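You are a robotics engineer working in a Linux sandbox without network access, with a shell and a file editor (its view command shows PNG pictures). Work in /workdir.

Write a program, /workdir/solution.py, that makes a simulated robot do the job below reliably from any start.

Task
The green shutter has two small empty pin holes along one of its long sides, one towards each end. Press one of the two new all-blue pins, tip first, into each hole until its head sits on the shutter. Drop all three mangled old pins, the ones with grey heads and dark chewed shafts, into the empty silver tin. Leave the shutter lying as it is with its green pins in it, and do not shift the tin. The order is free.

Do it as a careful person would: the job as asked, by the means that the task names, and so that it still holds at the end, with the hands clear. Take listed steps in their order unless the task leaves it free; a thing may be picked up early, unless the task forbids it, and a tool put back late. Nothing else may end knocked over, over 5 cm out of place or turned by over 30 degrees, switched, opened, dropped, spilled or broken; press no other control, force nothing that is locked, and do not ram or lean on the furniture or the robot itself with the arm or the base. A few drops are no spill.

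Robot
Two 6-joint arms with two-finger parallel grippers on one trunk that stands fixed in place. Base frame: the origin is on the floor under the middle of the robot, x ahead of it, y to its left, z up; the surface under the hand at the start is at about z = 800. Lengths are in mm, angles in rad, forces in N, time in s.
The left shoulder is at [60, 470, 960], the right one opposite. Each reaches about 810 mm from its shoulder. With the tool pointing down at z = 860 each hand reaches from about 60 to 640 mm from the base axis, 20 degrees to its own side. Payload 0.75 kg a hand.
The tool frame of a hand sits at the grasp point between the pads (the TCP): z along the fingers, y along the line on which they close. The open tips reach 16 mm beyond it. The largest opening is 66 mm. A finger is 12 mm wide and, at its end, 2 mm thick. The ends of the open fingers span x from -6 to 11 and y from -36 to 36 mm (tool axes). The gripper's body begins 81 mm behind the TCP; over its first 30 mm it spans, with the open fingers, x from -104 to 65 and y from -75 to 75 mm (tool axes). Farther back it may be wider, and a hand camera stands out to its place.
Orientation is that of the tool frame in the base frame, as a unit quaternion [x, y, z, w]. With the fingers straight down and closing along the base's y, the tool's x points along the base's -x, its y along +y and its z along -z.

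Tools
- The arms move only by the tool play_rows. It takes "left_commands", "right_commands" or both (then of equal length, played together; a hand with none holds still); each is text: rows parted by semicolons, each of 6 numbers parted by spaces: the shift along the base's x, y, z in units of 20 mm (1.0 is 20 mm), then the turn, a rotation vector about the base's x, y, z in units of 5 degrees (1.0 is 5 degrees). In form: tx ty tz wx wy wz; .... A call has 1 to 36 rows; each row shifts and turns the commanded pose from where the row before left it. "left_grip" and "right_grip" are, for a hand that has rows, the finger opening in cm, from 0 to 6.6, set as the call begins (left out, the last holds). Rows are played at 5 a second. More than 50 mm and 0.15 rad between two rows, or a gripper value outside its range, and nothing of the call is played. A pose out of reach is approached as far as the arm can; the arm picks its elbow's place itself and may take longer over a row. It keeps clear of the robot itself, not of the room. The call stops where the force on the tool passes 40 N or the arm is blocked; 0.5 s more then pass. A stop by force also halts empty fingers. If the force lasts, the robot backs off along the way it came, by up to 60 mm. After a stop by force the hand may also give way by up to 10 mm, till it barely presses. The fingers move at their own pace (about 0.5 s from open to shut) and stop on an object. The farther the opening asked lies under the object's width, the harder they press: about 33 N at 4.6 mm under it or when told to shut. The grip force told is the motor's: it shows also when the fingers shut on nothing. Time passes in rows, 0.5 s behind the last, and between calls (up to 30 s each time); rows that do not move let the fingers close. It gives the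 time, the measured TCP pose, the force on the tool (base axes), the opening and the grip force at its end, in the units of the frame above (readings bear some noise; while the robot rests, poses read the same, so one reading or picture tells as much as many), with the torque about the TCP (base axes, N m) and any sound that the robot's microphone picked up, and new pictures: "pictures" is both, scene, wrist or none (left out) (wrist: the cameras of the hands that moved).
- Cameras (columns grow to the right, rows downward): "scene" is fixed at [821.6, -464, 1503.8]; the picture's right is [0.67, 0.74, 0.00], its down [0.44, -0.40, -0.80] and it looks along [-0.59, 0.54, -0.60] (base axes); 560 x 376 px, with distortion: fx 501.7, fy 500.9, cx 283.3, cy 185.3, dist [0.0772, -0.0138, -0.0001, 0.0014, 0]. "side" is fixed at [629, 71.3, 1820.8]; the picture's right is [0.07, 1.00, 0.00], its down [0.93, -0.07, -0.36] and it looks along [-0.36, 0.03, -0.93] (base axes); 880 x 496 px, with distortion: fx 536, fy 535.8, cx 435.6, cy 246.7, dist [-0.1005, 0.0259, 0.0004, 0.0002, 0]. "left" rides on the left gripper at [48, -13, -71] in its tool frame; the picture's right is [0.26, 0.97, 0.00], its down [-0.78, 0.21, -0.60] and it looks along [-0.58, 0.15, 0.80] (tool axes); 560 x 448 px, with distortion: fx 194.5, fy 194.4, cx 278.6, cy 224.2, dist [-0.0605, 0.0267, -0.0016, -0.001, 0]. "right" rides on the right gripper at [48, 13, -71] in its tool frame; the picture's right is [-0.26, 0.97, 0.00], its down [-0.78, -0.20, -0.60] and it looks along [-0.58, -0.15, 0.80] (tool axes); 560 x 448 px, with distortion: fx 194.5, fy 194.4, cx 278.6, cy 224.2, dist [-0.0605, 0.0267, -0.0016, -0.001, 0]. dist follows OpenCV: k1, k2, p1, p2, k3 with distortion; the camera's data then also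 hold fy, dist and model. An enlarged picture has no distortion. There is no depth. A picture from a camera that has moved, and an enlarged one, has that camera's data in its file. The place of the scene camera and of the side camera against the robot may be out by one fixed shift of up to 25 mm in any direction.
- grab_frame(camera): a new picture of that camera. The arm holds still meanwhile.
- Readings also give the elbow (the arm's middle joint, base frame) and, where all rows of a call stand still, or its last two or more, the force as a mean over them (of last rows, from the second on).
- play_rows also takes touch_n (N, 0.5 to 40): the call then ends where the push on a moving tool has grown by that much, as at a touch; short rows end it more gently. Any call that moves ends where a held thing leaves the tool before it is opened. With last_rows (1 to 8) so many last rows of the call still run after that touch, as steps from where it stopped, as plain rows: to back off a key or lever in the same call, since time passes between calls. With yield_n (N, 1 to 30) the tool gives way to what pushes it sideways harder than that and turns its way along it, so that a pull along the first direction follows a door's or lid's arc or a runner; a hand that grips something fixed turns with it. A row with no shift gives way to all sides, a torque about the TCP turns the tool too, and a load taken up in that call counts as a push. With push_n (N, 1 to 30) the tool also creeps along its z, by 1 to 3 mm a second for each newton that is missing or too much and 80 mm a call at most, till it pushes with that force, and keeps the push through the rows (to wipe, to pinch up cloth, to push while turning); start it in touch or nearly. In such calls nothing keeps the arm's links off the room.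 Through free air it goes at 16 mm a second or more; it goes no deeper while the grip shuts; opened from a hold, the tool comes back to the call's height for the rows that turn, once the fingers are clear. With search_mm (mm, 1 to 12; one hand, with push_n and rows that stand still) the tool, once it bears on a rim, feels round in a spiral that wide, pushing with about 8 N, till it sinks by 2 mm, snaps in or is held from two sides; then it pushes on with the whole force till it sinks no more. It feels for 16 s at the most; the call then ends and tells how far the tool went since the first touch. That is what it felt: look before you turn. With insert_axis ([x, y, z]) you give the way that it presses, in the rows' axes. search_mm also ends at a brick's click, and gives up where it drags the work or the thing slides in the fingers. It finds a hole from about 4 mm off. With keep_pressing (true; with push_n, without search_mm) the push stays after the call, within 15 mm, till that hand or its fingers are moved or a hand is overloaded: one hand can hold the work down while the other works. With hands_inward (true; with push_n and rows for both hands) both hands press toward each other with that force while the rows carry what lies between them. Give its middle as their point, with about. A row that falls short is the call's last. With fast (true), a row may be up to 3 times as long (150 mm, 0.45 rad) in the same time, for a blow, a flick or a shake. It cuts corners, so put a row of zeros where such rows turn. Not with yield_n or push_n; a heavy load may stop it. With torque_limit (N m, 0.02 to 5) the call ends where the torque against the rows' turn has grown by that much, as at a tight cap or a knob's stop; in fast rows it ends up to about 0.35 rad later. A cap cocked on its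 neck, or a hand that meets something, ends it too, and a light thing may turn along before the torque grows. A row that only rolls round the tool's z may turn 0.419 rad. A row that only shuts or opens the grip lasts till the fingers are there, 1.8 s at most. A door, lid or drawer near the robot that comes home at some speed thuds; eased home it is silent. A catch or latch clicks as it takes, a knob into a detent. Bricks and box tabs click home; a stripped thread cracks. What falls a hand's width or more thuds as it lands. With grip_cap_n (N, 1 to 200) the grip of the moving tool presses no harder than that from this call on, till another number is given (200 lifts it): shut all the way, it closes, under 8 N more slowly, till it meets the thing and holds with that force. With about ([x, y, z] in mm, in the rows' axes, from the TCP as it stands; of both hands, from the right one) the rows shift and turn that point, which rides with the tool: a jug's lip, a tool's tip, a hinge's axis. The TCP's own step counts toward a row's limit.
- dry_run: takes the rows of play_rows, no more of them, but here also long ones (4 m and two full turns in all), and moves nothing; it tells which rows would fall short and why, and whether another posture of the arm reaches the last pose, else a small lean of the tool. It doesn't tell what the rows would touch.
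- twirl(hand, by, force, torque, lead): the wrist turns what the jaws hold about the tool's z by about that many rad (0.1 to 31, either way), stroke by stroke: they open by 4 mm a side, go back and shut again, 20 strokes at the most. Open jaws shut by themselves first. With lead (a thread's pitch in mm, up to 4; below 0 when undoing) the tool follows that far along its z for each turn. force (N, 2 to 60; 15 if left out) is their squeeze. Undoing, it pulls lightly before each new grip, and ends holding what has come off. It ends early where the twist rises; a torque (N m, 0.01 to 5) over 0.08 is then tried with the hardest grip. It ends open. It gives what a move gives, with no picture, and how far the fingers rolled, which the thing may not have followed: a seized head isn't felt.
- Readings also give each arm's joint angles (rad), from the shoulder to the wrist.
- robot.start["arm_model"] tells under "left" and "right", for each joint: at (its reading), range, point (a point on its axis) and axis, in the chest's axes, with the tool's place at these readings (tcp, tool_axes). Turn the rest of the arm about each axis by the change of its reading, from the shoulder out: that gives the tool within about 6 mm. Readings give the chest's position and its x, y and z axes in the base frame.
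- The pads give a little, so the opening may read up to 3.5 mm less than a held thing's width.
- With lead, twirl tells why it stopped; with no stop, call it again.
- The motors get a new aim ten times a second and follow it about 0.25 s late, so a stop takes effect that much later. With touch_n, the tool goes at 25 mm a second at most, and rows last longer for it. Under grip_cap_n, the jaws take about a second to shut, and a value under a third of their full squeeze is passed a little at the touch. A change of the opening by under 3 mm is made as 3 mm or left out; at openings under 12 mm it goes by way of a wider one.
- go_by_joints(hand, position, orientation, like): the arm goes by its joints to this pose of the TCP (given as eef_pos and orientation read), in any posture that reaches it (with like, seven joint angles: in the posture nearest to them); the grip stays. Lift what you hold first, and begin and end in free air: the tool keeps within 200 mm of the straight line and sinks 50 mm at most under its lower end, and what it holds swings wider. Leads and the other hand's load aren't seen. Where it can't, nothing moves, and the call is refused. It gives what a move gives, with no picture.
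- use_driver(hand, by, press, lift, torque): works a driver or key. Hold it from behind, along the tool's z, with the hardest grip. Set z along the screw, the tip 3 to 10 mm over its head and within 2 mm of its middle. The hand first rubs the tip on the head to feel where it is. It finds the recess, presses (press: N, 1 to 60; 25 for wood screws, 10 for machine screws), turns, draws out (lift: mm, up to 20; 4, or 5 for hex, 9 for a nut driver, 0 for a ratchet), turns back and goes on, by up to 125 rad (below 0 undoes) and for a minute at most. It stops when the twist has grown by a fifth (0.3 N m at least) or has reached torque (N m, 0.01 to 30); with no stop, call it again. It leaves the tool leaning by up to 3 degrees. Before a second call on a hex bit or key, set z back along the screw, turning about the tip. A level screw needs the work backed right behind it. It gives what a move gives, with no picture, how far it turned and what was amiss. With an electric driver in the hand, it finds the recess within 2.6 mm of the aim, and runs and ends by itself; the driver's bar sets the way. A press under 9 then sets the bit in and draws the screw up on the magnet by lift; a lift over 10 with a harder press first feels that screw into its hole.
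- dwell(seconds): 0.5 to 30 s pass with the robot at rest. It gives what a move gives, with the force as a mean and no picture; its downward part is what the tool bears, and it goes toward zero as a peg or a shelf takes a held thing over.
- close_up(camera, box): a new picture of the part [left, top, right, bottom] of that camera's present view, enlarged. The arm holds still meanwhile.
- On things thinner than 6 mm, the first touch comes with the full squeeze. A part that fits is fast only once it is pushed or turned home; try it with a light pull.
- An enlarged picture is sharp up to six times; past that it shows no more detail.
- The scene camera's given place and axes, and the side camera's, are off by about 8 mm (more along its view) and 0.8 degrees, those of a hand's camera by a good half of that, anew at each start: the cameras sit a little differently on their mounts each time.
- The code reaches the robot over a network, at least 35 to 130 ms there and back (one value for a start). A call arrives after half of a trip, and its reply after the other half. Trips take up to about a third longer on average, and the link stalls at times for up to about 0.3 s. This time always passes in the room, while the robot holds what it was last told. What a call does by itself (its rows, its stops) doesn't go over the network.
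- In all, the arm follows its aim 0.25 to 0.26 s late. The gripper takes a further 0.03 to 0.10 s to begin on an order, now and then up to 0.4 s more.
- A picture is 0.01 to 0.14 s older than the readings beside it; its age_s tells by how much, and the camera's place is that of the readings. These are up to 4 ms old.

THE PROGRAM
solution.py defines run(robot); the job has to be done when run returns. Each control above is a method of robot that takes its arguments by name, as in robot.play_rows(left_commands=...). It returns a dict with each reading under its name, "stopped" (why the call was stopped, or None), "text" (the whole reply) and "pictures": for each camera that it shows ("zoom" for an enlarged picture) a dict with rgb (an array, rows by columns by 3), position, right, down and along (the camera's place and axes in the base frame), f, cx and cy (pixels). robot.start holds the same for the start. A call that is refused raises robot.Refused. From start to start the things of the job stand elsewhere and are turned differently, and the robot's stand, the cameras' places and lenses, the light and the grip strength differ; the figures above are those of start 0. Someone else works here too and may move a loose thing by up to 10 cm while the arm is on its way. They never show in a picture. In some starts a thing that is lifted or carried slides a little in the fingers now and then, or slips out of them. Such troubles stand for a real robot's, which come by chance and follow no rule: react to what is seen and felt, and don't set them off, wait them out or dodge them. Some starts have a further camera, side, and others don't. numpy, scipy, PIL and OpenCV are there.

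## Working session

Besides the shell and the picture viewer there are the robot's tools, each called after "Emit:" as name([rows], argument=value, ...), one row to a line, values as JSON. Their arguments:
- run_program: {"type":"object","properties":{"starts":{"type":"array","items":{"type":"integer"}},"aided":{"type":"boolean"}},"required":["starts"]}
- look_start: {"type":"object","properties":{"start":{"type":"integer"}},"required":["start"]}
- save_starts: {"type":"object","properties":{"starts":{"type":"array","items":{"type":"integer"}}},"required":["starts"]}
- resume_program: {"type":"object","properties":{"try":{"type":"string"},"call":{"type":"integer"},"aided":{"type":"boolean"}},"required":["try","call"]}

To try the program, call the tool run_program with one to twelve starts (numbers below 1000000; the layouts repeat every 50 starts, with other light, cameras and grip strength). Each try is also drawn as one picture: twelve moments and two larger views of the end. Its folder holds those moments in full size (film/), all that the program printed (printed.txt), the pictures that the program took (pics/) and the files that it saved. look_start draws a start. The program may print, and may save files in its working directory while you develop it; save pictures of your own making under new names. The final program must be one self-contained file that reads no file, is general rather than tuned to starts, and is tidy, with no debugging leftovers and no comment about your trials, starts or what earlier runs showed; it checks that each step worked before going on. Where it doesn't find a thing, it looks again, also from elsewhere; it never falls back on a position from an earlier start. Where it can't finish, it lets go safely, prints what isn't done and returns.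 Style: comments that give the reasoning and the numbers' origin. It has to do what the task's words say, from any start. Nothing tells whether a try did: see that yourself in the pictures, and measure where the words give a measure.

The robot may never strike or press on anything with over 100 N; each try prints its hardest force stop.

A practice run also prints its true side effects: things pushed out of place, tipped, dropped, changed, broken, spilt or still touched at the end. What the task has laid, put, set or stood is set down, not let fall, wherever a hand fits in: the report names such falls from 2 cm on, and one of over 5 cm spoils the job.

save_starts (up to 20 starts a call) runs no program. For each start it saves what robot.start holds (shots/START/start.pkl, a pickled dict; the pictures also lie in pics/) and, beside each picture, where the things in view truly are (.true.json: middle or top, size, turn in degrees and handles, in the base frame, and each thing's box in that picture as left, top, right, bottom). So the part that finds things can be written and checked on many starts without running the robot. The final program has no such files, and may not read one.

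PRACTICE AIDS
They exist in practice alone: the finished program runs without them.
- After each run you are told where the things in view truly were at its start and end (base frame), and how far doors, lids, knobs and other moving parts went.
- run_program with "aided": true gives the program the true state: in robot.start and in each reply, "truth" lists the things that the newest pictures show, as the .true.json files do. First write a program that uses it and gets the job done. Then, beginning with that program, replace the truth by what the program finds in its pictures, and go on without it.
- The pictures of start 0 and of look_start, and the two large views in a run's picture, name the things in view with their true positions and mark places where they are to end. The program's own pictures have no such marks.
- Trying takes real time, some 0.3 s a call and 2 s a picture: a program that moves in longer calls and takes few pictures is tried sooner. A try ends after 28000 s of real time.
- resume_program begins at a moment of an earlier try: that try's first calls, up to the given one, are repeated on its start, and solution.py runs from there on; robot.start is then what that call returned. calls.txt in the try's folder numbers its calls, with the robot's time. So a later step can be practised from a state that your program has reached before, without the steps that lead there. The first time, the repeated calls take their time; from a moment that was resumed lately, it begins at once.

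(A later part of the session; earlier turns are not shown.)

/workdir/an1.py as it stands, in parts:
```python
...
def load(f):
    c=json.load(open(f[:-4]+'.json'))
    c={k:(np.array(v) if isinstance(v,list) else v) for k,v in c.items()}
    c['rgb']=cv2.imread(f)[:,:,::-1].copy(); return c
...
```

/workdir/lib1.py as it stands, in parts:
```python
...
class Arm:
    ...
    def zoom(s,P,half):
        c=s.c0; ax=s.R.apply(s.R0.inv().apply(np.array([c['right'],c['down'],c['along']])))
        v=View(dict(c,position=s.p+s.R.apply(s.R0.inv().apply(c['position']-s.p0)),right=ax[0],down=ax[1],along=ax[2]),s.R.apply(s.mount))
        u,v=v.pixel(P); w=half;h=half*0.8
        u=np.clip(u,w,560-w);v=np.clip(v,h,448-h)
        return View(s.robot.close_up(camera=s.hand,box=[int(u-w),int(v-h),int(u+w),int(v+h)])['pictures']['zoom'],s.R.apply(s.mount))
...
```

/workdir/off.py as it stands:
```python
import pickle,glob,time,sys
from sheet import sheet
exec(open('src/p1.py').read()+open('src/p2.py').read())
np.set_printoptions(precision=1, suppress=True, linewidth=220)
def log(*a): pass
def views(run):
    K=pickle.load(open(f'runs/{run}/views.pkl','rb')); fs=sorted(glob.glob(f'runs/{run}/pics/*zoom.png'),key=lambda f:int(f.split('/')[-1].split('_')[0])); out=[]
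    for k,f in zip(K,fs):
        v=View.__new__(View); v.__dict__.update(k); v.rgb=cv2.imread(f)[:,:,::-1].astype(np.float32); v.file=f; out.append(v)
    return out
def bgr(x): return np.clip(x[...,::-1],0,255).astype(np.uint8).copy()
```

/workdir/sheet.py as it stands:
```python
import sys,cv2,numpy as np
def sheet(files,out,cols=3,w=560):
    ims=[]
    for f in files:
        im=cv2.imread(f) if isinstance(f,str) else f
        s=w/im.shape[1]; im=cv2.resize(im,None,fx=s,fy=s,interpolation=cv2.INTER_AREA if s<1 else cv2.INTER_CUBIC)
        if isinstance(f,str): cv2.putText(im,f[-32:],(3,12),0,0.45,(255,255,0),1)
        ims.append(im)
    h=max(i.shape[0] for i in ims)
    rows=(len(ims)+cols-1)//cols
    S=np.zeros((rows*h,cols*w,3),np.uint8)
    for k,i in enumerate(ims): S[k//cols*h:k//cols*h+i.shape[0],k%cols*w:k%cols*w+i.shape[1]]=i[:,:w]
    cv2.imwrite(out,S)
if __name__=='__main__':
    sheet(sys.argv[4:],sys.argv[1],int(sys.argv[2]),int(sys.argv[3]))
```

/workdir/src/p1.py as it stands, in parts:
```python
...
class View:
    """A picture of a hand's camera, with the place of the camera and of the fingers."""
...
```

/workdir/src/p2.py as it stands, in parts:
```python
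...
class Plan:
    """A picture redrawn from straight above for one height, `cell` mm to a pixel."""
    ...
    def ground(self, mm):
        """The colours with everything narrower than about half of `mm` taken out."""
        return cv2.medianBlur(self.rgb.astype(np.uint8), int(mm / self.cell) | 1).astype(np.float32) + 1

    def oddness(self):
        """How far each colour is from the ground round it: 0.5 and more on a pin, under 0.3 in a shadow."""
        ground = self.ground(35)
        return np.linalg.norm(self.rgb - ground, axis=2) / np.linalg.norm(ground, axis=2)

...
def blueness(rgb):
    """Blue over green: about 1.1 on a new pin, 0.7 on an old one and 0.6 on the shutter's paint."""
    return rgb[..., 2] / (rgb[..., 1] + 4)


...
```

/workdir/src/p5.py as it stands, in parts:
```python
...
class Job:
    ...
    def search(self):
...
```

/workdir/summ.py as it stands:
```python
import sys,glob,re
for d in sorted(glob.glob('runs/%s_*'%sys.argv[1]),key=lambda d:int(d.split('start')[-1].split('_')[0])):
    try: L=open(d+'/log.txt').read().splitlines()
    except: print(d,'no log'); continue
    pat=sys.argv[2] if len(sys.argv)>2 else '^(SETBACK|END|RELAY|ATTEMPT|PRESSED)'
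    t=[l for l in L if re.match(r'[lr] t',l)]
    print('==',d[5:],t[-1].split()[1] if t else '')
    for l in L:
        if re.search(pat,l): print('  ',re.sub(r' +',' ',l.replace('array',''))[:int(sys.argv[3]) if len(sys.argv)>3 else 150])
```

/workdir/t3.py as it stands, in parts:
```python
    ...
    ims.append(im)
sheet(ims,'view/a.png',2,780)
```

Emit:
run_program(starts=[0,1,2,3,4,5])

```text
start 0: the program ran to its end; ended at 521 s after 352 calls; force stops 0; side effects: none; picture: runs/020_start0/film.png
truly, at the start (base frame, mm): green shutter middle [600.0, 50.0, 876.0], turned 0.0 degrees; mangled pin middle [311.0, -56.0, 806.0], turned 0.0 degrees; scrap tin middle [306.0, 81.0, 837.0], turned -126.0 degrees; mangled pin middle [309.0, 284.0, 806.0], turned 0.0 degrees; mangled pin middle [310.0, -156.0, 806.0], turned 1.0 degrees; new shutter pin middle [310.0, -344.0, 807.0], turned 1.0 degrees; new shutter pin middle [310.0, 444.0, 807.0], turned -179.0 degrees
truly, at the end (base frame, mm): green shutter middle [598.0, 50.0, 876.0], turned 0.0 degrees; mangled pin middle [295.0, 84.0, 810.0], turned 5.0 degrees; scrap tin middle [306.0, 81.0, 837.0], turned -126.0 degrees; mangled pin middle [285.0, 80.0, 810.0], turned 179.0 degrees; mangled pin middle [314.0, 72.0, 810.0], turned -178.0 degrees; new shutter pin middle [432.0, 595.0, 855.0], turned -111.0 degrees; new shutter pin middle [431.0, -495.0, 855.0], turned -22.0 degrees; pine batten middle [600.0, 550.0, 832.0], turned -90.0 degrees; pine batten middle [600.0, -450.0, 832.0], turned -90.0 degrees
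truly, parts that move: top oak drawer slides from 0 (shut) to 396 (open) mm: 0 at the start, 0 to 0 on the way, 0 at the end; second oak drawer slides from 0 (shut) to 396 (open) mm: 0 at the start, 0 to 0 on the way, 0 at the end; left cupboard door turns from 0 (shut) to 100 (open) degrees: 0 at the start, 0 to 0 on the way, 0 at the end; right cupboard door turns from 0 (shut) to 100 (open) degrees: 0 at the start, 0 to 0 on the way, 0 at the end

start 1: the program ran to its end; ended at 2001 s after 1441 calls; force stops 0; side effects: none; picture: runs/020_start1/film.png
truly, at the start (base frame, mm): green shutter middle [600.0, 100.0, 876.0], turned 0.0 degrees; mangled pin middle [311.0, -6.0, 806.0], turned 0.0 degrees; scrap tin middle [321.0, 134.0, 837.0], turned -142.0 degrees; mangled pin middle [309.0, 334.0, 806.0], turned 0.0 degrees; mangled pin middle [310.0, -106.0, 806.0], turned 1.0 degrees; new shutter pin middle [310.0, -294.0, 807.0], turned 1.0 degrees; new shutter pin middle [310.0, 494.0, 807.0], turned -179.0 degrees
truly, at the end (base frame, mm): green shutter middle [595.0, 100.0, 876.0], turned -1.0 degrees; mangled pin middle [330.0, 134.0, 810.0], turned -173.0 degrees; scrap tin middle [321.0, 134.0, 837.0], turned -142.0 degrees; mangled pin middle [309.0, 334.0, 806.0], turned 0.0 degrees; mangled pin middle [308.0, 139.0, 810.0], turned 171.0 degrees; new shutter pin middle [311.0, 511.0, 807.0], turned 177.0 degrees; new shutter pin middle [422.0, -443.0, 855.0], turned -26.0 degrees; pine batten middle [600.0, 600.0, 832.0], turned -90.0 degrees
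truly, parts that move: top oak drawer slides from 0 (shut) to 396 (open) mm: 0 at the start, 0 to 0 on the way, 0 at the end; second oak drawer slides from 0 (shut) to 396 (open) mm: 0 at the start, 0 to 0 on the way, 0 at the end; right cupboard door turns from 0 (shut) to 100 (open) degrees: 0 at the start, 0 to 0 on the way, 0 at the end; left cupboard door turns from 0 (shut) to 100 (open) degrees: 0 at the start, 0 to 0 on the way, 0 at the end
Not done: 1 of the old pins not put into the tin
Not done: the left pin not heard to snap in

start 2: the program ran to its end; ended at 648 s after 390 calls; force stops 0; side effects: none; picture: runs/020_start2/film.png
truly, at the start (base frame, mm): green shutter middle [600.0, 150.0, 876.0], turned 0.0 degrees; mangled pin middle [311.0, 44.0, 806.0], turned 0.0 degrees; scrap tin middle [326.0, 167.0, 837.0], turned 103.0 degrees; mangled pin middle [309.0, 384.0, 806.0], turned 0.0 degrees; mangled pin middle [310.0, -56.0, 806.0], turned 1.0 degrees; pine batten middle [600.0, -350.0, 832.0], turned -90.0 degrees; new shutter pin middle [310.0, -244.0, 807.0], turned 1.0 degrees; top oak drawer middle [502.0, -371.0, 702.0], slid to 0.0 (shut 0.0, open 396.0); old shutter pin middle [767.0, -395.0, 855.0], turned 0.0 degrees; new shutter pin middle [310.0, 544.0, 807.0], turned -179.0 degrees
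truly, at the end (base frame, mm): green shutter middle [600.0, 150.0, 876.0], turned 0.0 degrees; mangled pin middle [343.0, 173.0, 816.0], turned -162.0 degrees; scrap tin middle [326.0, 167.0, 837.0], turned 103.0 degrees; mangled pin middle [312.0, 160.0, 810.0], turned -174.0 degrees; mangled pin middle [315.0, 169.0, 817.0], turned -29.0 degrees; new shutter pin middle [433.0, 694.0, 855.0], turned -110.0 degrees; pine batten middle [600.0, 650.0, 832.0], turned -90.0 degrees; new shutter pin middle [310.0, -244.0, 807.0], turned 1.0 degrees
truly, parts that move: top oak drawer slides from 0 (shut) to 396 (open) mm: 0 at the start, 0 to 0 on the way, 0 at the end; second oak drawer slides from 0 (shut) to 396 (open) mm: 0 at the start, 0 to 0 on the way, 0 at the end; left cupboard door turns from 0 (shut) to 100 (open) degrees: 0 at the start, 0 to 0 on the way, 0 at the end; right cupboard door turns from 0 (shut) to 100 (open) degrees: 0 at the start, 0 to 0 on the way, 0 at the end
Not done: no pin in the right hole

start 3: the program ran to its end; ended at 544 s after 353 calls; force stops 0; side effects: none; picture: runs/020_start3/film.png
truly, at the start (base frame, mm): green shutter middle [600.0, 100.0, 876.0], turned 0.0 degrees; mangled pin middle [311.0, -6.0, 806.0], turned 0.0 degrees; scrap tin middle [319.0, 152.0, 837.0], turned -1.0 degrees; mangled pin middle [309.0, 334.0, 806.0], turned 0.0 degrees; mangled pin middle [310.0, -106.0, 806.0], turned 1.0 degrees; new shutter pin middle [310.0, -294.0, 807.0], turned 1.0 degrees; new shutter pin middle [310.0, 494.0, 807.0], turned -179.0 degrees
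truly, at the end (base frame, mm): green shutter middle [600.0, 100.0, 876.0], turned 0.0 degrees; mangled pin middle [322.0, 158.0, 818.0], turned -113.0 degrees; scrap tin middle [319.0, 152.0, 837.0], turned -1.0 degrees; mangled pin middle [316.0, 146.0, 810.0], turned -20.0 degrees; mangled pin middle [341.0, 138.0, 817.0], turned 23.0 degrees; new shutter pin middle [433.0, 644.0, 855.0], turned -114.0 degrees; new shutter pin middle [310.0, -294.0, 807.0], turned 1.0 degrees; pine batten middle [600.0, 600.0, 832.0], turned -90.0 degrees
truly, parts that move: top oak drawer slides from 0 (shut) to 396 (open) mm: 0 at the start, 0 to 0 on the way, 0 at the end; second oak drawer slides from 0 (shut) to 396 (open) mm: 0 at the start, 0 to 0 on the way, 0 at the end; left cupboard door turns from 0 (shut) to 100 (open) degrees: 0 at the start, 0 to 0 on the way, 0 at the end; right cupboard door turns from 0 (shut) to 100 (open) degrees: 0 at the start, 0 to 0 on the way, 0 at the end
Not done: no pin in the right hole

start 4: the program ran to its end; ended at 492 s after 319 calls; force stops 0; side effects: none; picture: runs/020_start4/film.png
truly, at the start (base frame, mm): green shutter middle [600.0, 100.0, 876.0], turned 0.0 degrees; mangled pin middle [311.0, -6.0, 806.0], turned 0.0 degrees; scrap tin middle [310.0, 147.0, 837.0], turned 21.0 degrees; mangled pin middle [309.0, 334.0, 806.0], turned 0.0 degrees; mangled pin middle [310.0, -106.0, 806.0], turned 1.0 degrees; new shutter pin middle [310.0, -294.0, 807.0], turned 1.0 degrees; new shutter pin middle [310.0, 494.0, 807.0], turned -179.0 degrees
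truly, at the end (base frame, mm): green shutter middle [599.0, 100.0, 876.0], turned 0.0 degrees; mangled pin middle [305.0, 158.0, 819.0], turned 164.0 degrees; scrap tin middle [310.0, 147.0, 837.0], turned 21.0 degrees; mangled pin middle [310.0, 151.0, 810.0], turned -164.0 degrees; mangled pin middle [329.0, 138.0, 815.0], turned 157.0 degrees; new shutter pin middle [432.0, 644.0, 855.0], turned -112.0 degrees; new shutter pin middle [310.0, -294.0, 807.0], turned 1.0 degrees; pine batten middle [600.0, 600.0, 832.0], turned -90.0 degrees; pine batten middle [600.0, -400.0, 832.0], turned -90.0 degrees
truly, parts that move: top oak drawer slides from 0 (shut) to 396 (open) mm: 0 at the start, 0 to 0 on the way, 0 at the end; second oak drawer slides from 0 (shut) to 396 (open) mm: 0 at the start, 0 to 0 on the way, 0 at the end; left cupboard door turns from 0 (shut) to 100 (open) degrees: 0 at the start, 0 to 0 on the way, 0 at the end; right cupboard door turns from 0 (shut) to 100 (open) degrees: 0 at the start, 0 to 0 on the way, 0 at the end
Not done: no pin in the right hole

start 5: the program ran to its end; ended at 1751 s after 1208 calls; force stops 0; side effects: none; picture: runs/020_start5/film.png
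truly, at the start (base frame, mm): green shutter middle [600.0, 150.0, 876.0], turned 0.0 degrees; mangled pin middle [311.0, 44.0, 806.0], turned 0.0 degrees; scrap tin middle [335.0, 249.0, 837.0], turned -102.0 degrees; mangled pin middle [309.0, 384.0, 806.0], turned 0.0 degrees; mangled pin middle [310.0, -56.0, 806.0], turned 1.0 degrees; new shutter pin middle [310.0, -244.0, 807.0], turned 1.0 degrees; new shutter pin middle [310.0, 544.0, 807.0], turned -179.0 degrees
truly, at the end (base frame, mm): green shutter middle [600.0, 150.0, 876.0], turned 0.0 degrees; mangled pin middle [346.0, 256.0, 819.0], turned 50.0 degrees; scrap tin middle [335.0, 249.0, 837.0], turned -102.0 degrees; mangled pin middle [326.0, 255.0, 810.0], turned -152.0 degrees; mangled pin middle [341.0, 237.0, 815.0], turned 128.0 degrees; new shutter pin middle [432.0, 695.0, 855.0], turned -157.0 degrees; new shutter pin middle [433.0, -395.0, 855.0], turned -67.0 degrees; pine batten middle [600.0, 650.0, 832.0], turned -90.0 degrees
truly, parts that move: top oak drawer slides from 0 (shut) to 396 (open) mm: 0 at the start, 0 to 0 on the way, 0 at the end; second oak drawer slides from 0 (shut) to 396 (open) mm: 0 at the start, 0 to 0 on the way, 0 at the end; left cupboard door turns from 0 (shut) to 100 (open) degrees: 0 at the start, 0 to 0 on the way, 0 at the end; right cupboard door turns from 0 (shut) to 100 (open) degrees: 0 at the start, 0 to 0 on the way, 0 at the end
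```

```bash
cd /workdir && python3 summ.py 020 '^(SETBACK|END|RELAY|PRESSED|ROOM|HOLE)' 210 | awk '{k=$0; if (k==p) {c++} else {if (c) print "      (x" c+1 ")"; c=0; print}; p=k}' | head -120
```

```text
== 020_start0 t520.7
   HOLE left [440.9 599.7 885.8]
   HOLE right [ 436.9 -498.8 886.3]
   ROOM [310.2 87. 874. ] [(([ 313. , -344.3, 807. ]), -90, True), (([ 311.8, -155.5, 807. ]), 90, False), (([311.8, -53.5, 807. ]), 90, False), (([306.8, 289.1, 807. ]), 90, False), (([316.8, 447.1, 807. ]), 85, 
   PRESSED True [ 1.7 0.1 -2.6]
   PRESSED True [ 2.6 0.5 -1.7]
   ROOM [310.4 83.4 874. ] []
   END []
== 020_start1 t2000.8
   HOLE left [424.9 643.1 886.4]
   HOLE right [ 431.5 -445. 886.7]
   ROOM [317.8 141.3 874. ] [(([ 306.6, -289.1, 807. ]), -95, True), (([ 312.6, -103.1, 807. ]), 90, False), (([322. , 328.7, 807. ]), 95, False), (([310. , 488.7, 807. ]), 95, True), (([314.8, 7.3, 807. ]), 95, F
   SETBACK pin not there
   RELAY [310. 488.7 807. ] ('left', 1, 0.0, ([305.7, 515. , 807. ]))
   SETBACK hole not seen
      (x2)
   RELAY [ 306.6 -289.1 807. ] ('right', 1, 0.0, ([ 310.4, -265. , 807. ]))
   PRESSED True [ 2. 0.6 -1.8]
   SETBACK hole not seen
      (x11)
   END ['1 of the old pins not put into the tin', 'the left pin not heard to snap in']
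== 020_start2 t647.8
   HOLE left [437.8 698.9 886.4]
   HOLE right [ 438.4 -398.9 886.7]
   ROOM [319.5 162.3 874. ] [(([ 311. , -244.1, 807. ]), -90, True), (([306. , -59.1, 807. ]), 90, False), (([304. , 42.9, 807. ]), 90, False), (([313.8, 543.9, 807. ]), 90, True), (([305.5, 378.3, 807. ]), 90, Fa
   SETBACK no pin's shaft in the fingers
   SETBACK pin not there
   PRESSED True [ 1.9 0.6 -3. ]
   ROOM [328.2 164.3 881.4] [(([ 311.5, -243.4, 807. ]), -90, True), (([303.5, 42.6, 807. ]), 90, False)]
   SETBACK pin not there
      (x2)
   ROOM [328.2 164.3 881.4] [(([ 316. , -246.2, 807. ]), -90, True), (([306. , 28.9, 807. ]), 90, False)]
   SETBACK pin not there
   ROOM [327.9 165.2 881. ] [(([ 312.4, -244.1, 807. ]), -90, True)]
   SETBACK pin not there
   ROOM [327.9 165.2 881. ] [(([ 307.6, -245.6, 807. ]), -90, True)]
   SETBACK pin not there
   ROOM [327.9 165.2 881. ] [(([ 310.7, -246.6, 807. ]), -90, True)]
   SETBACK pin not there
   END ['no pin in the right hole']
== 020_start3 t543.7
   HOLE left [429.3 644.4 885.6]
   HOLE right [ 442.9 -450.5 886.8]
   ROOM [314.3 162.4 874. ] [(([ 297.3, -110.1, 807. ]), 95, False), (([315.9, 331.6, 807. ]), 95, False), (([311.9, 489.6, 807. ]), 90, True), (([308.3, 8.4, 807. ]), 90, False)]
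   SETBACK no pin's shaft in the fingers
   PRESSED True [ 1.7 0.7 -4.1]
   ROOM [301.1 160.4 874. ] [(([ 297.5, -111.7, 807. ]), 95, False)]
   ROOM [301.6 160.7 874. ] []
   ROOM [301.6 160.7 874. ] [(([ 301.5, -290.7, 807. ]), -90, True)]
   SETBACK pin not there
   ROOM [301.6 160.7 874. ] [(([ 309.6, -298.2, 807. ]), -85, True)]
   SETBACK pin not there
   END ['no pin in the right hole']
== 020_start4 t492.2
   HOLE left [432.2 645.9 886.4]
   HOLE right [ 438.7 -450.3 886.2]
   ROOM [319.4 151.1 874. ] [(([ 310.6, -112.3, 807. ]), 90, False), (([320.7, 336.4, 807. ]), 95, False), (([313.7, 495.4, 807. ]), 90, True), (([328.4, 1.1, 807. ]), 90, False)]
   PRESSED True [ 3.5 2.5 -1.8]
   ROOM [314.4 157.5 874. ] []
   ROOM [314.4 157.5 874. ] [(([ 306.3, -297.2, 807. ]), -90, True)]
   SETBACK pin not there
   ROOM [314.4 157.5 874. ] [(([ 311.9, -299.5, 807. ]), -90, True)]
   SETBACK pin not there
   END ['no pin in the right hole']
== 020_start5 t1750.8
   HOLE left [437.1 699.3 886.9]
   HOLE right [ 426.3 -399.5 888.3]
   ROOM [337.7 247.7 874. ] [(([ 306.5, -252.7, 807. ]), -95, True), (([317.5, -67.7, 807. ]), 85, False), (([311.5, 386.2, 807. ]), 90, False), (([313.5, 546.2, 807. ]), 90, True), (([311.7, 39.7, 807. ]), 90, Fa
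   RELAY [ 306.5 -252.7 807. ] ('right', 1, 0.0, ([ 307.5, -279.5, 807. ]))
   SETBACK hole not seen
      (x2)
   PRESSED True [ 1.9 3. -3.6]
   SETBACK hole not seen
      (x9)
   PRESSED True [ 2.3 2.1 -1.2]
   ROOM [340.2 246.1 874. ] []
   END []
```

```bash
cd /workdir && cat >> off.py <<'E'
import re
def before(run,pat):
    "index of the last picture before each log line that matches"
    out=[];k=None
    for l in open(f'runs/{run}/log.txt'):
        m=re.match(r'\s+pic (\d+)',l)
        if m: k=int(m.group(1))
        elif re.search(pat,l): out.append(k)
    return out
def view1(run,k):
    K=pickle.load(open(f'runs/{run}/views.pkl','rb')); fs=sorted(glob.glob(f'runs/{run}/pics/*zoom.png'),key=lambda f:int(f.split('/')[-1].split('_')[0]))
    v=View.__new__(View); v.__dict__.update(K[k]); v.rgb=cv2.imread(fs[k])[:,:,::-1].astype(np.float32); v.file=fs[k]; return v
def tile(ims,labels,cols,out='view/a.png',width=1500):
    w=width//cols; h=int(w*0.8); T=[]
    for im,l in zip(ims,labels):
        s=min(w/im.shape[1],h/im.shape[0]); r=cv2.resize(im,None,fx=s,fy=s,interpolation=cv2.INTER_AREA)[:h,:w]
        t=np.zeros((h,w,3),np.uint8); t[:r.shape[0],:r.shape[1]]=r if r.ndim==3 else r[...,None]
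        cv2.putText(t,str(l),(4,16),0,0.5,(255,255,255),1,cv2.LINE_AA); T.append(t)
    while len(T)%cols: T.append(np.zeros((h,w,3),np.uint8))
    cv2.imwrite(out,np.vstack([np.hstack(T[i:i+cols]) for i in range(0,len(T),cols)]))
E
cat > t4.py <<'E'
from off import *
ims=[];lab=[]
for s in (1,2,3,4):
    run='020_start%d'%s
    for k in before(run,'SETBACK pin not there')[:4]:
        ims.append(bgr(view1(run,k).rgb)); lab.append((s,k))
for s in (1,5):
    run='020_start%d'%s
    for k in before(run,'SETBACK hole not')[:4]:
        ims.append(bgr(view1(run,k).rgb)); lab.append((s,k))
print(lab)
tile(ims,lab,5,width=1750)
E
python3 t4.py; ls runs/020_start1/pics | wc -l; grep -c "pic " runs/020_start1/log.txt
```

```text
[(1, 20), (2, 27), (2, 51), (2, 52), (2, 63), (3, 68), (3, 83), (4, 59), (4, 74), (1, 33), (1, 39), (1, 82), (1, 88), (5, 32), (5, 37), (5, 58), (5, 63)]
294
143
```

View /workdir/view/a.png

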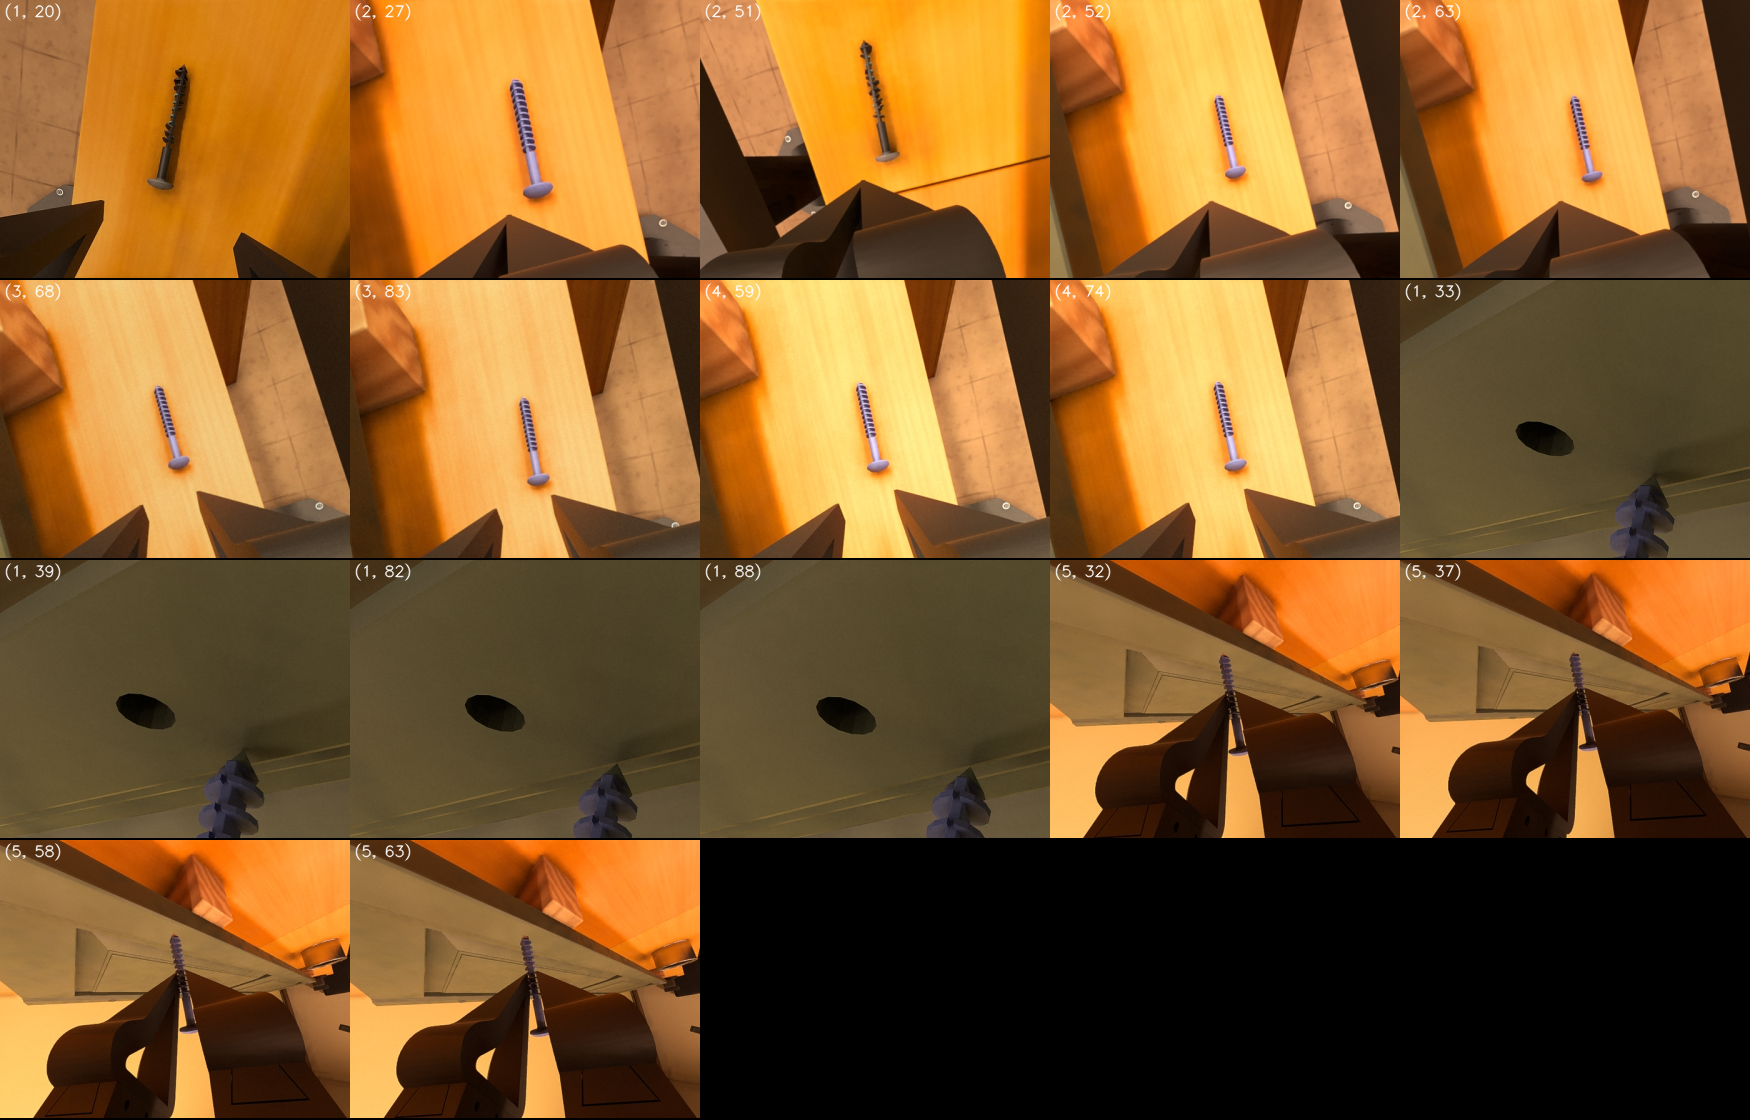

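```bash
cd /workdir && cat > t4.py <<'E'
from off import *
import off
np.set_printoptions(precision=2)
for s,k,near in [(1,20,(309,334)),(2,27,(310,-244)),(2,51,(311,44)),(2,52,(310,-244)),(3,68,(310,-294)),(4,59,(310,-294))]:
    v=view1('020_start%d'%s,k)
    plan=Plan(v,np.array([*near,808.]),70)
    g=plan.ground(35); odd=plan.oddness()
    m=(odd>0.3)&plan.seen; m[:45]=m[-45:]=False; m[:,:20]=m[:,-20:]=False
    print(s,k,'ground',np.median(g[m],axis=0),'pin',np.median(plan.rgb[m],axis=0),'n',m.sum(),'odd',np.percentile(odd[m],[25,50,75]),'blue',np.percentile(blueness(plan.rgb)[m],[25,50,75]))
v=view1('020_start1',33); print(v.rgb[200:260:6,190:290:8].astype(int).transpose(2,0,1)[[1,2],5])
E
python3 t4.py; grep -h "   pin \[" runs/020_start*/log.txt | awk '{print $(NF-2), $NF, $(NF-4)}' | sort -n | awk '{b=int($1*20)/20; c[b]++; g[b]=g[b]" "$2} END{for(k in c) print k, c[k], substr(g[k],1,100)}' | sort -n; grep -B14 -A1 "SETBACK no pin's" runs/020_start[23]/log.txt | cut -c16-170 | grep -v "n3 is"; grep -h "fitted\|^PIN\|grasp err" runs/020_start2/log.txt | head -20
```

```text
1 20 ground [186. 104.   7.] pin [72.88 40.88 11.1 ] n 745 odd [0.53 0.61 0.72] blue [0.03 0.29 0.64]
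2 27 ground [255. 166.  66.] pin [134.42 104.07 127.8 ] n 582 odd [0.48 0.51 0.57] blue [1.09 1.21 1.25]
2 51 ground [255. 148.  20.] pin [113.41  81.28  36.58] n 556 odd [0.44 0.55 0.64] blue [0.28 0.55 0.75]
2 52 ground [255. 194.  90.] pin [164.36 122.01 145.63] n 567 odd [0.4  0.43 0.5 ] blue [1.05 1.19 1.22]
3 68 ground [242. 172.  97.] pin [139.01 107.66 121.19] n 607 odd [0.39 0.43 0.5 ] blue [0.98 1.15 1.18]
4 59 ground [255. 205. 112.] pin [167.69 128.47 144.06] n 614 odd [0.36 0.41 0.46] blue [1.04 1.15 1.18]
[[92  4  2  4  4  0 96 72 72 72 70 72 70]
 [65  2  0  0  0  0 69 42 42 43 41 43 40]]
0.45 1  0.15
0.5 1  0.05
0.55 4  0.16 0.08 0.04 0.04
0.6 4  0.26 0.31 0.32 0.25
0.65 8  0.03 0.23 0.19 0.13 0.14 0.29 0.34 0.07
0.7 30  0.04 0.13 0.27 0.04 0.12 0.19 0.24 0.32 0.33 0.22 0.24 0.26 0.31 0.04 0.11 0.11 0.12 0.21 0.21 0.23
0.75 24  0.25 0.27 0.32 0.38 0.12 0.13 0.17 0.18 0.25 0.32 0.32 0.10 0.19 0.19 0.23 0.40 0.16 0.17 0.22 0.14
0.8 4  0.23 0.44 0.35 0.33
1.05 4  0.05 0.07 0.37 0.36
1.1 19  0.33 0.35 0.32 0.34 0.34 0.35 0.32 0.32 0.33 0.34 0.32 0.32 0.34 0.17 0.34 0.34 0.34 0.35 0.36
1.15 34  0.08 0.08 0.09 0.12 0.31 0.32 0.33 0.34 0.35 0.43 0.45 0.08 0.09 0.34 0.34 0.39 0.07 0.12 0.09 0.09
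1.2 23  0.09 0.09 0.10 0.22 0.41 0.41 0.48 0.09 0.09 0.11 0.45 0.47 0.07 0.09 0.09 0.09 0.09 0.10 0.46 0.08
1.25 10  0.32 0.09 0.09 0.39 0.09 0.17 0.17 0.39 0.24 0.46
1.3 3  0.25 0.34 0.48
/log.txt-   fitted [308.8  43.7 807.6] 91.05785499184894
/log.txt-r t157.6 n6 is [309.   33.1 849.8] lag [-0.1  5.7  0.7] [ 1.5 -0.6 -0.2] F [ -9.  -16.5   1.4] gap 31.7  
/log.txt-r t159.2 n5 is [310.2  35.5 834. ] lag [-1.3  3.3 -1.5] [ 1.6 -0.5  0. ] F [ -6.2 -10.3   2.3] gap 31.7  
/log.txt-r t160.2 n2 is [309.7  39.  831.2] lag [-2.1  3.   1.3] [ 1.8 -0.6  0.2] F [3.2 6.2 3.5] gap 31.7  
/log.txt-r t161.2 n2 is [307.2  38.7 829.8] lag [-0.4  3.1  5.5] [ 2.1 -0.7  0.1] F [4.  5.5 1.2] gap 31.7  
/log.txt-r t168.1 n2 is [307.1  39.1 827.5] lag [-0.3  2.7  2.8] [ 1.8 -0.5  0.2] F [-2.3 -2.8  1.1] gap 31.7  
/log.txt-   grasp error [ 3.4 -1.8 -8.3]
/log.txt-r t169.7 n4 is [307.   39.  827.3] lag [-0.2  2.8  3. ] [ 1.8 -0.5  0.2] F [-0.6 -0.9  1.2] gap 0.0  
/log.txt-r t171.8 n8 is [304.2  34.8 860.9] lag [ 2.6  7.  24.4] [ 3.9 -1.9  0.1] F [-0.6 -0.6 -8.3] gap 0.0  
/log.txt:SETBACK no pin's shaft in the fingers
/log.txt-r t174.8 n12 is [306.3  39.1 944.3] lag [ 0.5  2.7 24.1] [ 3.7 -1.7  0.1] F [ 1.8  2.7 -7.9] gap 0.0  

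/log.txt-   pic 22
/log.txt-   pin [ 306.3 -107.   808. ] 95 score 0.41 blue 0.68 ground 0.29
/log.txt-   fitted [ 305.9 -106.8  808. ] 93.88530192442829
/log.txt-r t110.4 n6 is [ 301.5 -118.3  855.9] lag [ 4.8  6.5 -5. ] [1.3 0.1 0.5] F [ -9.  -11.5   2.1] gap 31.9  
/log.txt-r t111.9 n5 is [ 305.2 -114.5  841.6] lag [ 1.1  2.7 -8.7] [0.8 0.6 0.7] F [ 0.1 -0.2  6.1] gap 31.9  
/log.txt-r t112.9 n2 is [ 303.9 -112.8  839.6] lag [ 3.4  3.8 -6.7] [1.1 0.8 0.8] F [-7.6 -8.   4. ] gap 31.9  
/log.txt-r t113.9 n2 is [ 305.8 -112.5  840.9] lag [ 3.9  4.5 -6. ] [1.4 0.8 0.8] F [-10.9 -10.7   1.4] gap 31.9  
/log.txt-r t118.4 n2 is [ 307.1 -112.1  837.6] lag [ 2.6  4.1 -3.7] [1.3 0.6 0.6] F [-2.5 -2.9 -0.2] gap 31.9  
/log.txt-   grasp error [  6.    0.8 -17.7]
/log.txt-r t119.9 n4 is [ 307.  -112.1  837.6] lag [ 2.7  4.1 -3.7] [1.3 0.6 0.4] F [0.9 1.6 0.5] gap 0.0  
/log.txt-r t122.1 n8 is [ 304.9 -114.9  878.1] lag [ 4.8  6.9 10.8] [ 2.6 -0.6  0.6] F [ -0.7  -0.6 -10.6] gap 0.0  
/log.txt:SETBACK no pin's shaft in the fingers
/log.txt-r t124.7 n10 is [ 307.2 -112.5  944.3] lag [ 2.5  4.5 10.5] [ 2.6 -0.6  0.6] F [ 1.1 -0.3 -9.9] gap 0.0  
PIN [305.5 378.3 807. ] False left 1 20.0
   fitted [309.6 377.4 807.2] 88.77119444014922
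   fitted [309.7 378.3 808.5] 89.7737025183367
   grasp error [-0.5 -1.4  4.7]
PIN [306.  -59.1 807. ] False right 1 20.0
   fitted [306.9 -55.8 807.3] 91.54960745820102
   fitted [308.6 -56.6 807.4] 91.18331344081595
   grasp error [-0.2 -0.2  1.5]
PIN [304.   42.9 807. ] False right 1 20.0
   fitted [307.4  44.6 806.7] 91.15738260846672
   fitted [308.8  43.7 807.6] 91.05785499184894
   grasp error [ 3.4 -1.8 -8.3]
PIN [ 311.  -244.1  807. ] True right 1 35.0
   fitted [ 311.4 -240.4  801.8] -89.12305421973491
PIN [313.8 543.9 807. ] True left 1 31.0
   fitted [310.6 537.3 807.9] 87.90589271502195
   fitted [309.1 538.  807.3] 88.4587589767033
   grasp error [-2.2  2.6  4.8]
PIN [303.5  42.6 807. ] False right 1 20.0
   fitted [307.   45.  804.4] 91.09350031286647
```

```bash
cd /workdir && grep -B12 "SETBACK no pin's" runs/020_start[23]/log.txt | cut -c24-170; grep -h "grasp err" runs/020_start*/log.txt | tr -d '\n' | sed 's/   grasp error//g' | cut -c1-1500; echo; grep -h "eye " runs/020_start*/log.txt | cut -c1-60 | tr -d '\n'; echo; python3 summ.py 020 '^ATTEMPT' 170
```

```text
-r t159.2 n5 is [310.2  35.5 834. ] lag [-1.3  3.3 -1.5] [ 1.6 -0.5  0. ] F [ -6.2 -10.3   2.3] gap 31.7  
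-r t160.2 n2 is [309.7  39.  831.2] lag [-2.1  3.   1.3] [ 1.8 -0.6  0.2] F [3.2 6.2 3.5] gap 31.7  
-r t161.2 n2 is [307.2  38.7 829.8] lag [-0.4  3.1  5.5] [ 2.1 -0.7  0.1] F [4.  5.5 1.2] gap 31.7  
-r t162.3 n3 is [306.9  38.7 829.6] lag [-0.1  3.1  3.7] [ 2.1 -0.7  0.1] F [0.9 1.3 2.4] gap 31.7  
-r t163.5 n3 is [307.2  38.8 828.9] lag [-0.4  3.   2.4] [ 2.  -0.5  0.2] F [4.1 5.8 3.4] gap 31.7  
-r t164.7 n3 is [307.3  39.2 828.8] lag [-0.5  2.6  0.5] [ 1.8 -0.5  0.2] F [2.9 4.  3.6] gap 31.7  
-r t165.9 n3 is [307.8  39.9 828.6] lag [-1.   1.9 -1.3] [ 1.6 -0.4  0.3] F [3.2 4.2 4.4] gap 31.7  
-r t167.1 n3 is [307.8  40.1 828.1] lag [-1.   1.7 -2.8] [ 1.5 -0.4  0.3] F [0.2 0.  4.9] gap 31.7  
-r t168.1 n2 is [307.1  39.1 827.5] lag [-0.3  2.7  2.8] [ 1.8 -0.5  0.2] F [-2.3 -2.8  1.1] gap 31.7  
-   grasp error [ 3.4 -1.8 -8.3]
-r t169.7 n4 is [307.   39.  827.3] lag [-0.2  2.8  3. ] [ 1.8 -0.5  0.2] F [-0.6 -0.9  1.2] gap 0.0  
-r t171.8 n8 is [304.2  34.8 860.9] lag [ 2.6  7.  24.4] [ 3.9 -1.9  0.1] F [-0.6 -0.6 -8.3] gap 0.0  
:SETBACK no pin's shaft in the fingers

-   fitted [ 305.9 -106.8  808. ] 93.88530192442829
-r t110.4 n6 is [ 301.5 -118.3  855.9] lag [ 4.8  6.5 -5. ] [1.3 0.1 0.5] F [ -9.  -11.5   2.1] gap 31.9  
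-r t111.9 n5 is [ 305.2 -114.5  841.6] lag [ 1.1  2.7 -8.7] [0.8 0.6 0.7] F [ 0.1 -0.2  6.1] gap 31.9  
-r t112.9 n2 is [ 303.9 -112.8  839.6] lag [ 3.4  3.8 -6.7] [1.1 0.8 0.8] F [-7.6 -8.   4. ] gap 31.9  
-r t113.9 n2 is [ 305.8 -112.5  840.9] lag [ 3.9  4.5 -6. ] [1.4 0.8 0.8] F [-10.9 -10.7   1.4] gap 31.9  
-r t115.0 n3 is [ 305.6 -112.   838.7] lag [ 4.1  4.  -5.8] [1.4 0.5 0.5] F [-5.5 -4.6  4.2] gap 31.9  
-r t116.2 n3 is [ 306.1 -111.7  838.4] lag [ 3.6  3.7 -7.5] [1.3 0.6 0.4] F [-6.2 -6.9  4.4] gap 31.9  
-r t117.4 n3 is [ 307.9 -110.9  837.9] lag [ 1.8  2.9 -9. ] [0.9 0.8 0.4] F [ 0.  -0.5  6.6] gap 31.9  
-r t118.4 n2 is [ 307.1 -112.1  837.6] lag [ 2.6  4.1 -3.7] [1.3 0.6 0.6] F [-2.5 -2.9 -0.2] gap 31.9  
-   grasp error [  6.    0.8 -17.7]
-r t119.9 n4 is [ 307.  -112.1  837.6] lag [ 2.7  4.1 -3.7] [1.3 0.6 0.4] F [0.9 1.6 0.5] gap 0.0  
-r t122.1 n8 is [ 304.9 -114.9  878.1] lag [ 4.8  6.9 10.8] [ 2.6 -0.6  0.6] F [ -0.7  -0.6 -10.6] gap 0.0  
:SETBACK no pin's shaft in the fingers
 [-2.3 -1.1  5.2] [-2.4 -0.3  1. ] [0.9 3.1 3.5] [-2.7 -2.   4.1] [0.3 0.5 2.1] [-2.7  0.2  4.2] [-0.7  2.   4.4] [1.  0.1 4.6] [-6.   0.1  6.4] [-4.7 -0.3  7.5] [ 0.2 -1.2 -2. ] [-0.1 -0.2  0.8] [-5.5 -0.2  8.2] [-5.5 -0.7  6.3] [-3.1  0.3  7.3] [-3.9 -0.2  7.6] [-4.5 -0.8  8.5] [-6.3  0.5  6.9] [-3.4 -0.2  8.1] [-3.7 -0.9  9.1] [-5.1  0.1  9.4] [-5.1 -1.2  8.9] [-3.4 -1.   7.1] [-0.5 -1.4  4.7] [-0.2 -0.2  1.5] [ 3.4 -1.8 -8.3] [-2.2  2.6  4.8] [0.1 0.  1.7] [-0.6 -0.  -2.2] [  6.    0.8 -17.7] [ 0.9  2.3 -0.5] [ 1.6  0.4 -1.1] [-1.2 -0.6 -1. ] [ 0.3  0.4 -2.8] [ 1.4  0.7 -1.1] [ 1.7  0.6 -0.5] [-2.2 -0.1  3.2] [-1.1  0.6  0.4] [0.4 0.3 0.9] [ 1.1 -1.5  0.5] [ 0.8  0.4 -1.2] [-0.3  5.1  2.5] [-0.6  4.1  3.1] [-5.1  3.1  5.9] [-0.3  4.5  2.3] [0.2 4.1 4.2] [1.7 4.8 1.4] [0.7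 4.6 2.4] [0.4 3.3 3.2] [-0.8  4.5  2.9] [1.4 3.4 1.6] [0.8 5.  2.5] [-3.6 -1.9  1.1] [-0.1  4.   3.3]

   eye [ 45.4 -12.3 -72.8] [0.3] 65.9   eye [ 44.4   9.4 -65.6] [0.] 65.9   eye [ 51.5 -11.7 -72.7] [0.3] 66.0   eye [ 45.   10.5 -67.9] [0.1] 66.0   eye [ 41.7  -9.5 -66.8] [0.] 66.0   eye [ 44.4  13.9 -72.8] [0.] 66.0   eye [ 51.3 -10.7 -77.4] [0.] 66.0   eye [ 49.7  12.4 -78.9] [0.2] 66.0   eye [ 46.1 -18.4 -78.4] [0.1] 66.0   eye [ 47.8  14.1 -73.4] [0.2] 66.0   eye [ 46.8  -9.3 -68.5] [0.1] 66.0   eye [ 48.5  13.4 -74.2] [0.3] 66.0
== 020_start0 t520.7
   ATTEMPT left bias 0 miss 0.18 down [-4.1 1.1 1.2] swept [ 0.3 -0.5 -1.7] up [ 0.9 -1.2 -6.9] end [ 0.5 -1. -24.4]
   ATTEMPT right bias 0 miss 0.81 down [-3.4 1.6 0.7] swept [-1.8 0.8 -0. ] up [-2.4 1.3 0.1] end [-2.4 1.3 0.1]
   ATTEMPT right bias 0.9 miss -0.18 down [-4.1 0.7 0.2] swept [-1. -0.2 -0.2] up [ 2.2 -2.1 -10.2] end [ 2. -2.2 -24.1]
== 020_start1 t2000.8
   ATTEMPT right bias 0 miss -0.48 down [-3.6 0.3 0. ] swept [-2.4 -0.1 -0.3] up [-2.1 0.8 -0.3] end [-2.1 0.8 -0.3]
   ATTEMPT right bias 0.9 miss 2.94 down [-4.1 3.8 0.7] swept [-1.9 2.9 0.3] up [-2.2 3.7 -0.4] end [-2.2 3.7 -0.4]
   ATTEMPT right bias -0.9 miss -0.61 down [-1.4 -0.3 0. ] swept [-0.5 -0.2 0.2] up [-1.4 0. -0.7] end [-1.4 0. -0.7]
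   ATTEMPT right bias 0 miss 0.38 down [-3.4 1.1 -0.2] swept [-1.1 0.5 -0.7] up [-1.8 0.7 -0.5] end [-1.8 0.7 -0.5]
   ATTEMPT right bias 1.6 miss 1.24 down [-4.3 2.1 0.5] swept [-2. 1.9 -0. ] up [-1.7 2. -0.4] end [-1.7 2. -0.4]
   ATTEMPT right bias -1.6 miss -1.23 down [-1.2 -1. 0.2] swept [-0.9 -1.6 0. ] up [-1.6 -0.5 -0.8] end [-1.6 -0.5 -0.8]
   ATTEMPT right bias 0.5 miss 0.87 down [-1.8 1.2 0.1] swept [-0.6 0.8 0.1] up [-1.2 1.4 -0.3] end [-1.2 1.4 -0.3]
   ATTEMPT right bias -0.5 miss -0.46 down [-1.2 -0.2 -1.4] swept [ 0.6 -1.4 -4.6] up [ 2.1 -2.7 -12.9] end [ -0.7 -0.9 -21.3]
== 020_start2 t647.8
   ATTEMPT left bias 0 miss 0.77 down [-3.2 1.3 0.3] swept [-1. 0.5 -0. ] up [-1.4 0.5 -0.1] end [-1.4 0.5 -0.1]
   ATTEMPT left bias 0.9 miss 1.23 down [-3.4 1.7 3.3] swept [1.7 2.2 1.3] up [1.5 1.9 0.4] end [1.5 1.9 0.4]
   ATTEMPT left bias -0.9 miss -0.10 down [-3.9 0.6 0.6] swept [-0.5 0. -0.2] up [ 0.3 -0.6 -7.8] end [ 0.5 -0.6 -25.8]
== 020_start3 t543.7
   ATTEMPT left bias 0 miss 1.65 down [-3.3 2.4 1.9] swept [-2.6 1.9 1.3] up [-1.6 1.7 0.5] end [-1.6 1.7 0.5]
   ATTEMPT left bias 0.9 miss 0.84 down [-3.9 1.8 1.5] swept [-2.7 0.9 1. ] up [-2.2 0.4 0.5] end [-2.2 0.4 0.5]
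   ATTEMPT left bias -0.9 miss -0.03 down [-2.5 0.6 1.3] swept [-1.2 -0.4 0.8] up [ 0.4 -1.6 -6.8] end [ -0.5 -2. -24. ]
== 020_start4 t492.2
   ATTEMPT left bias 0 miss 0.37 down [-3.6 1. 3.6] swept [2. 0.2 2.5] up [2.6 0.3 0.5] end [2.6 0.3 0.5]
   ATTEMPT left bias 0.9 miss 1.84 down [-2.6 2.4 0.8] swept [-1. 1.1 0.5] up [-0.8 0.1 0. ] end [-0.8 0.1 0. ]
   ATTEMPT left bias -0.9 miss -1.35 down [-3.9 -0.5 1.1] swept [ 0.9 -1.7 -2. ] up [ 1.4 -2. -7.3] end [ 1.1 -2. -24.3]
== 020_start5 t1750.8
   ATTEMPT left bias 0 miss 0.56 down [-3.2 1.2 0.4] swept [-1. 0.9 -0.2] up [-1.8 1.2 0.2] end [-1.8 1.2 0.2]
   ATTEMPT left bias 0.9 miss 1.82 down [-3.1 2.5 -0.3] swept [-1.4 2. -0.5] up [-1.9 1.8 -0.7] end [-1.9 1.8 -0.7]
   ATTEMPT left bias -0.9 miss -0.86 down [-4. -0. 0.] swept [-1. -0.3 -0.5] up [ 1.1 -0.6 -9.2] end [ 0.9 -0.5 -25.2]
   ATTEMPT right bias 0 miss 0.12 down [-3.9 1.1 1.5] swept [-3.6 0.1 1.2] up [-2.8 -0.6 1.1] end [-2.8 -0.6 1.1]
   ATTEMPT right bias 0.9 miss 0.79 down [-4.3 1.8 1.6] swept [-3.8 1.6 1.3] up [-3.1 1.2 1.2] end [-3.1 1.2 1.2]
   ATTEMPT right bias -0.9 miss -1.56 down [-4. -0.6 1.1] swept [-3.1 -0.6 0.7] up [ 0.1 -2.6 -8.5] end [ -1.6 -1.3 -24.6]
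```

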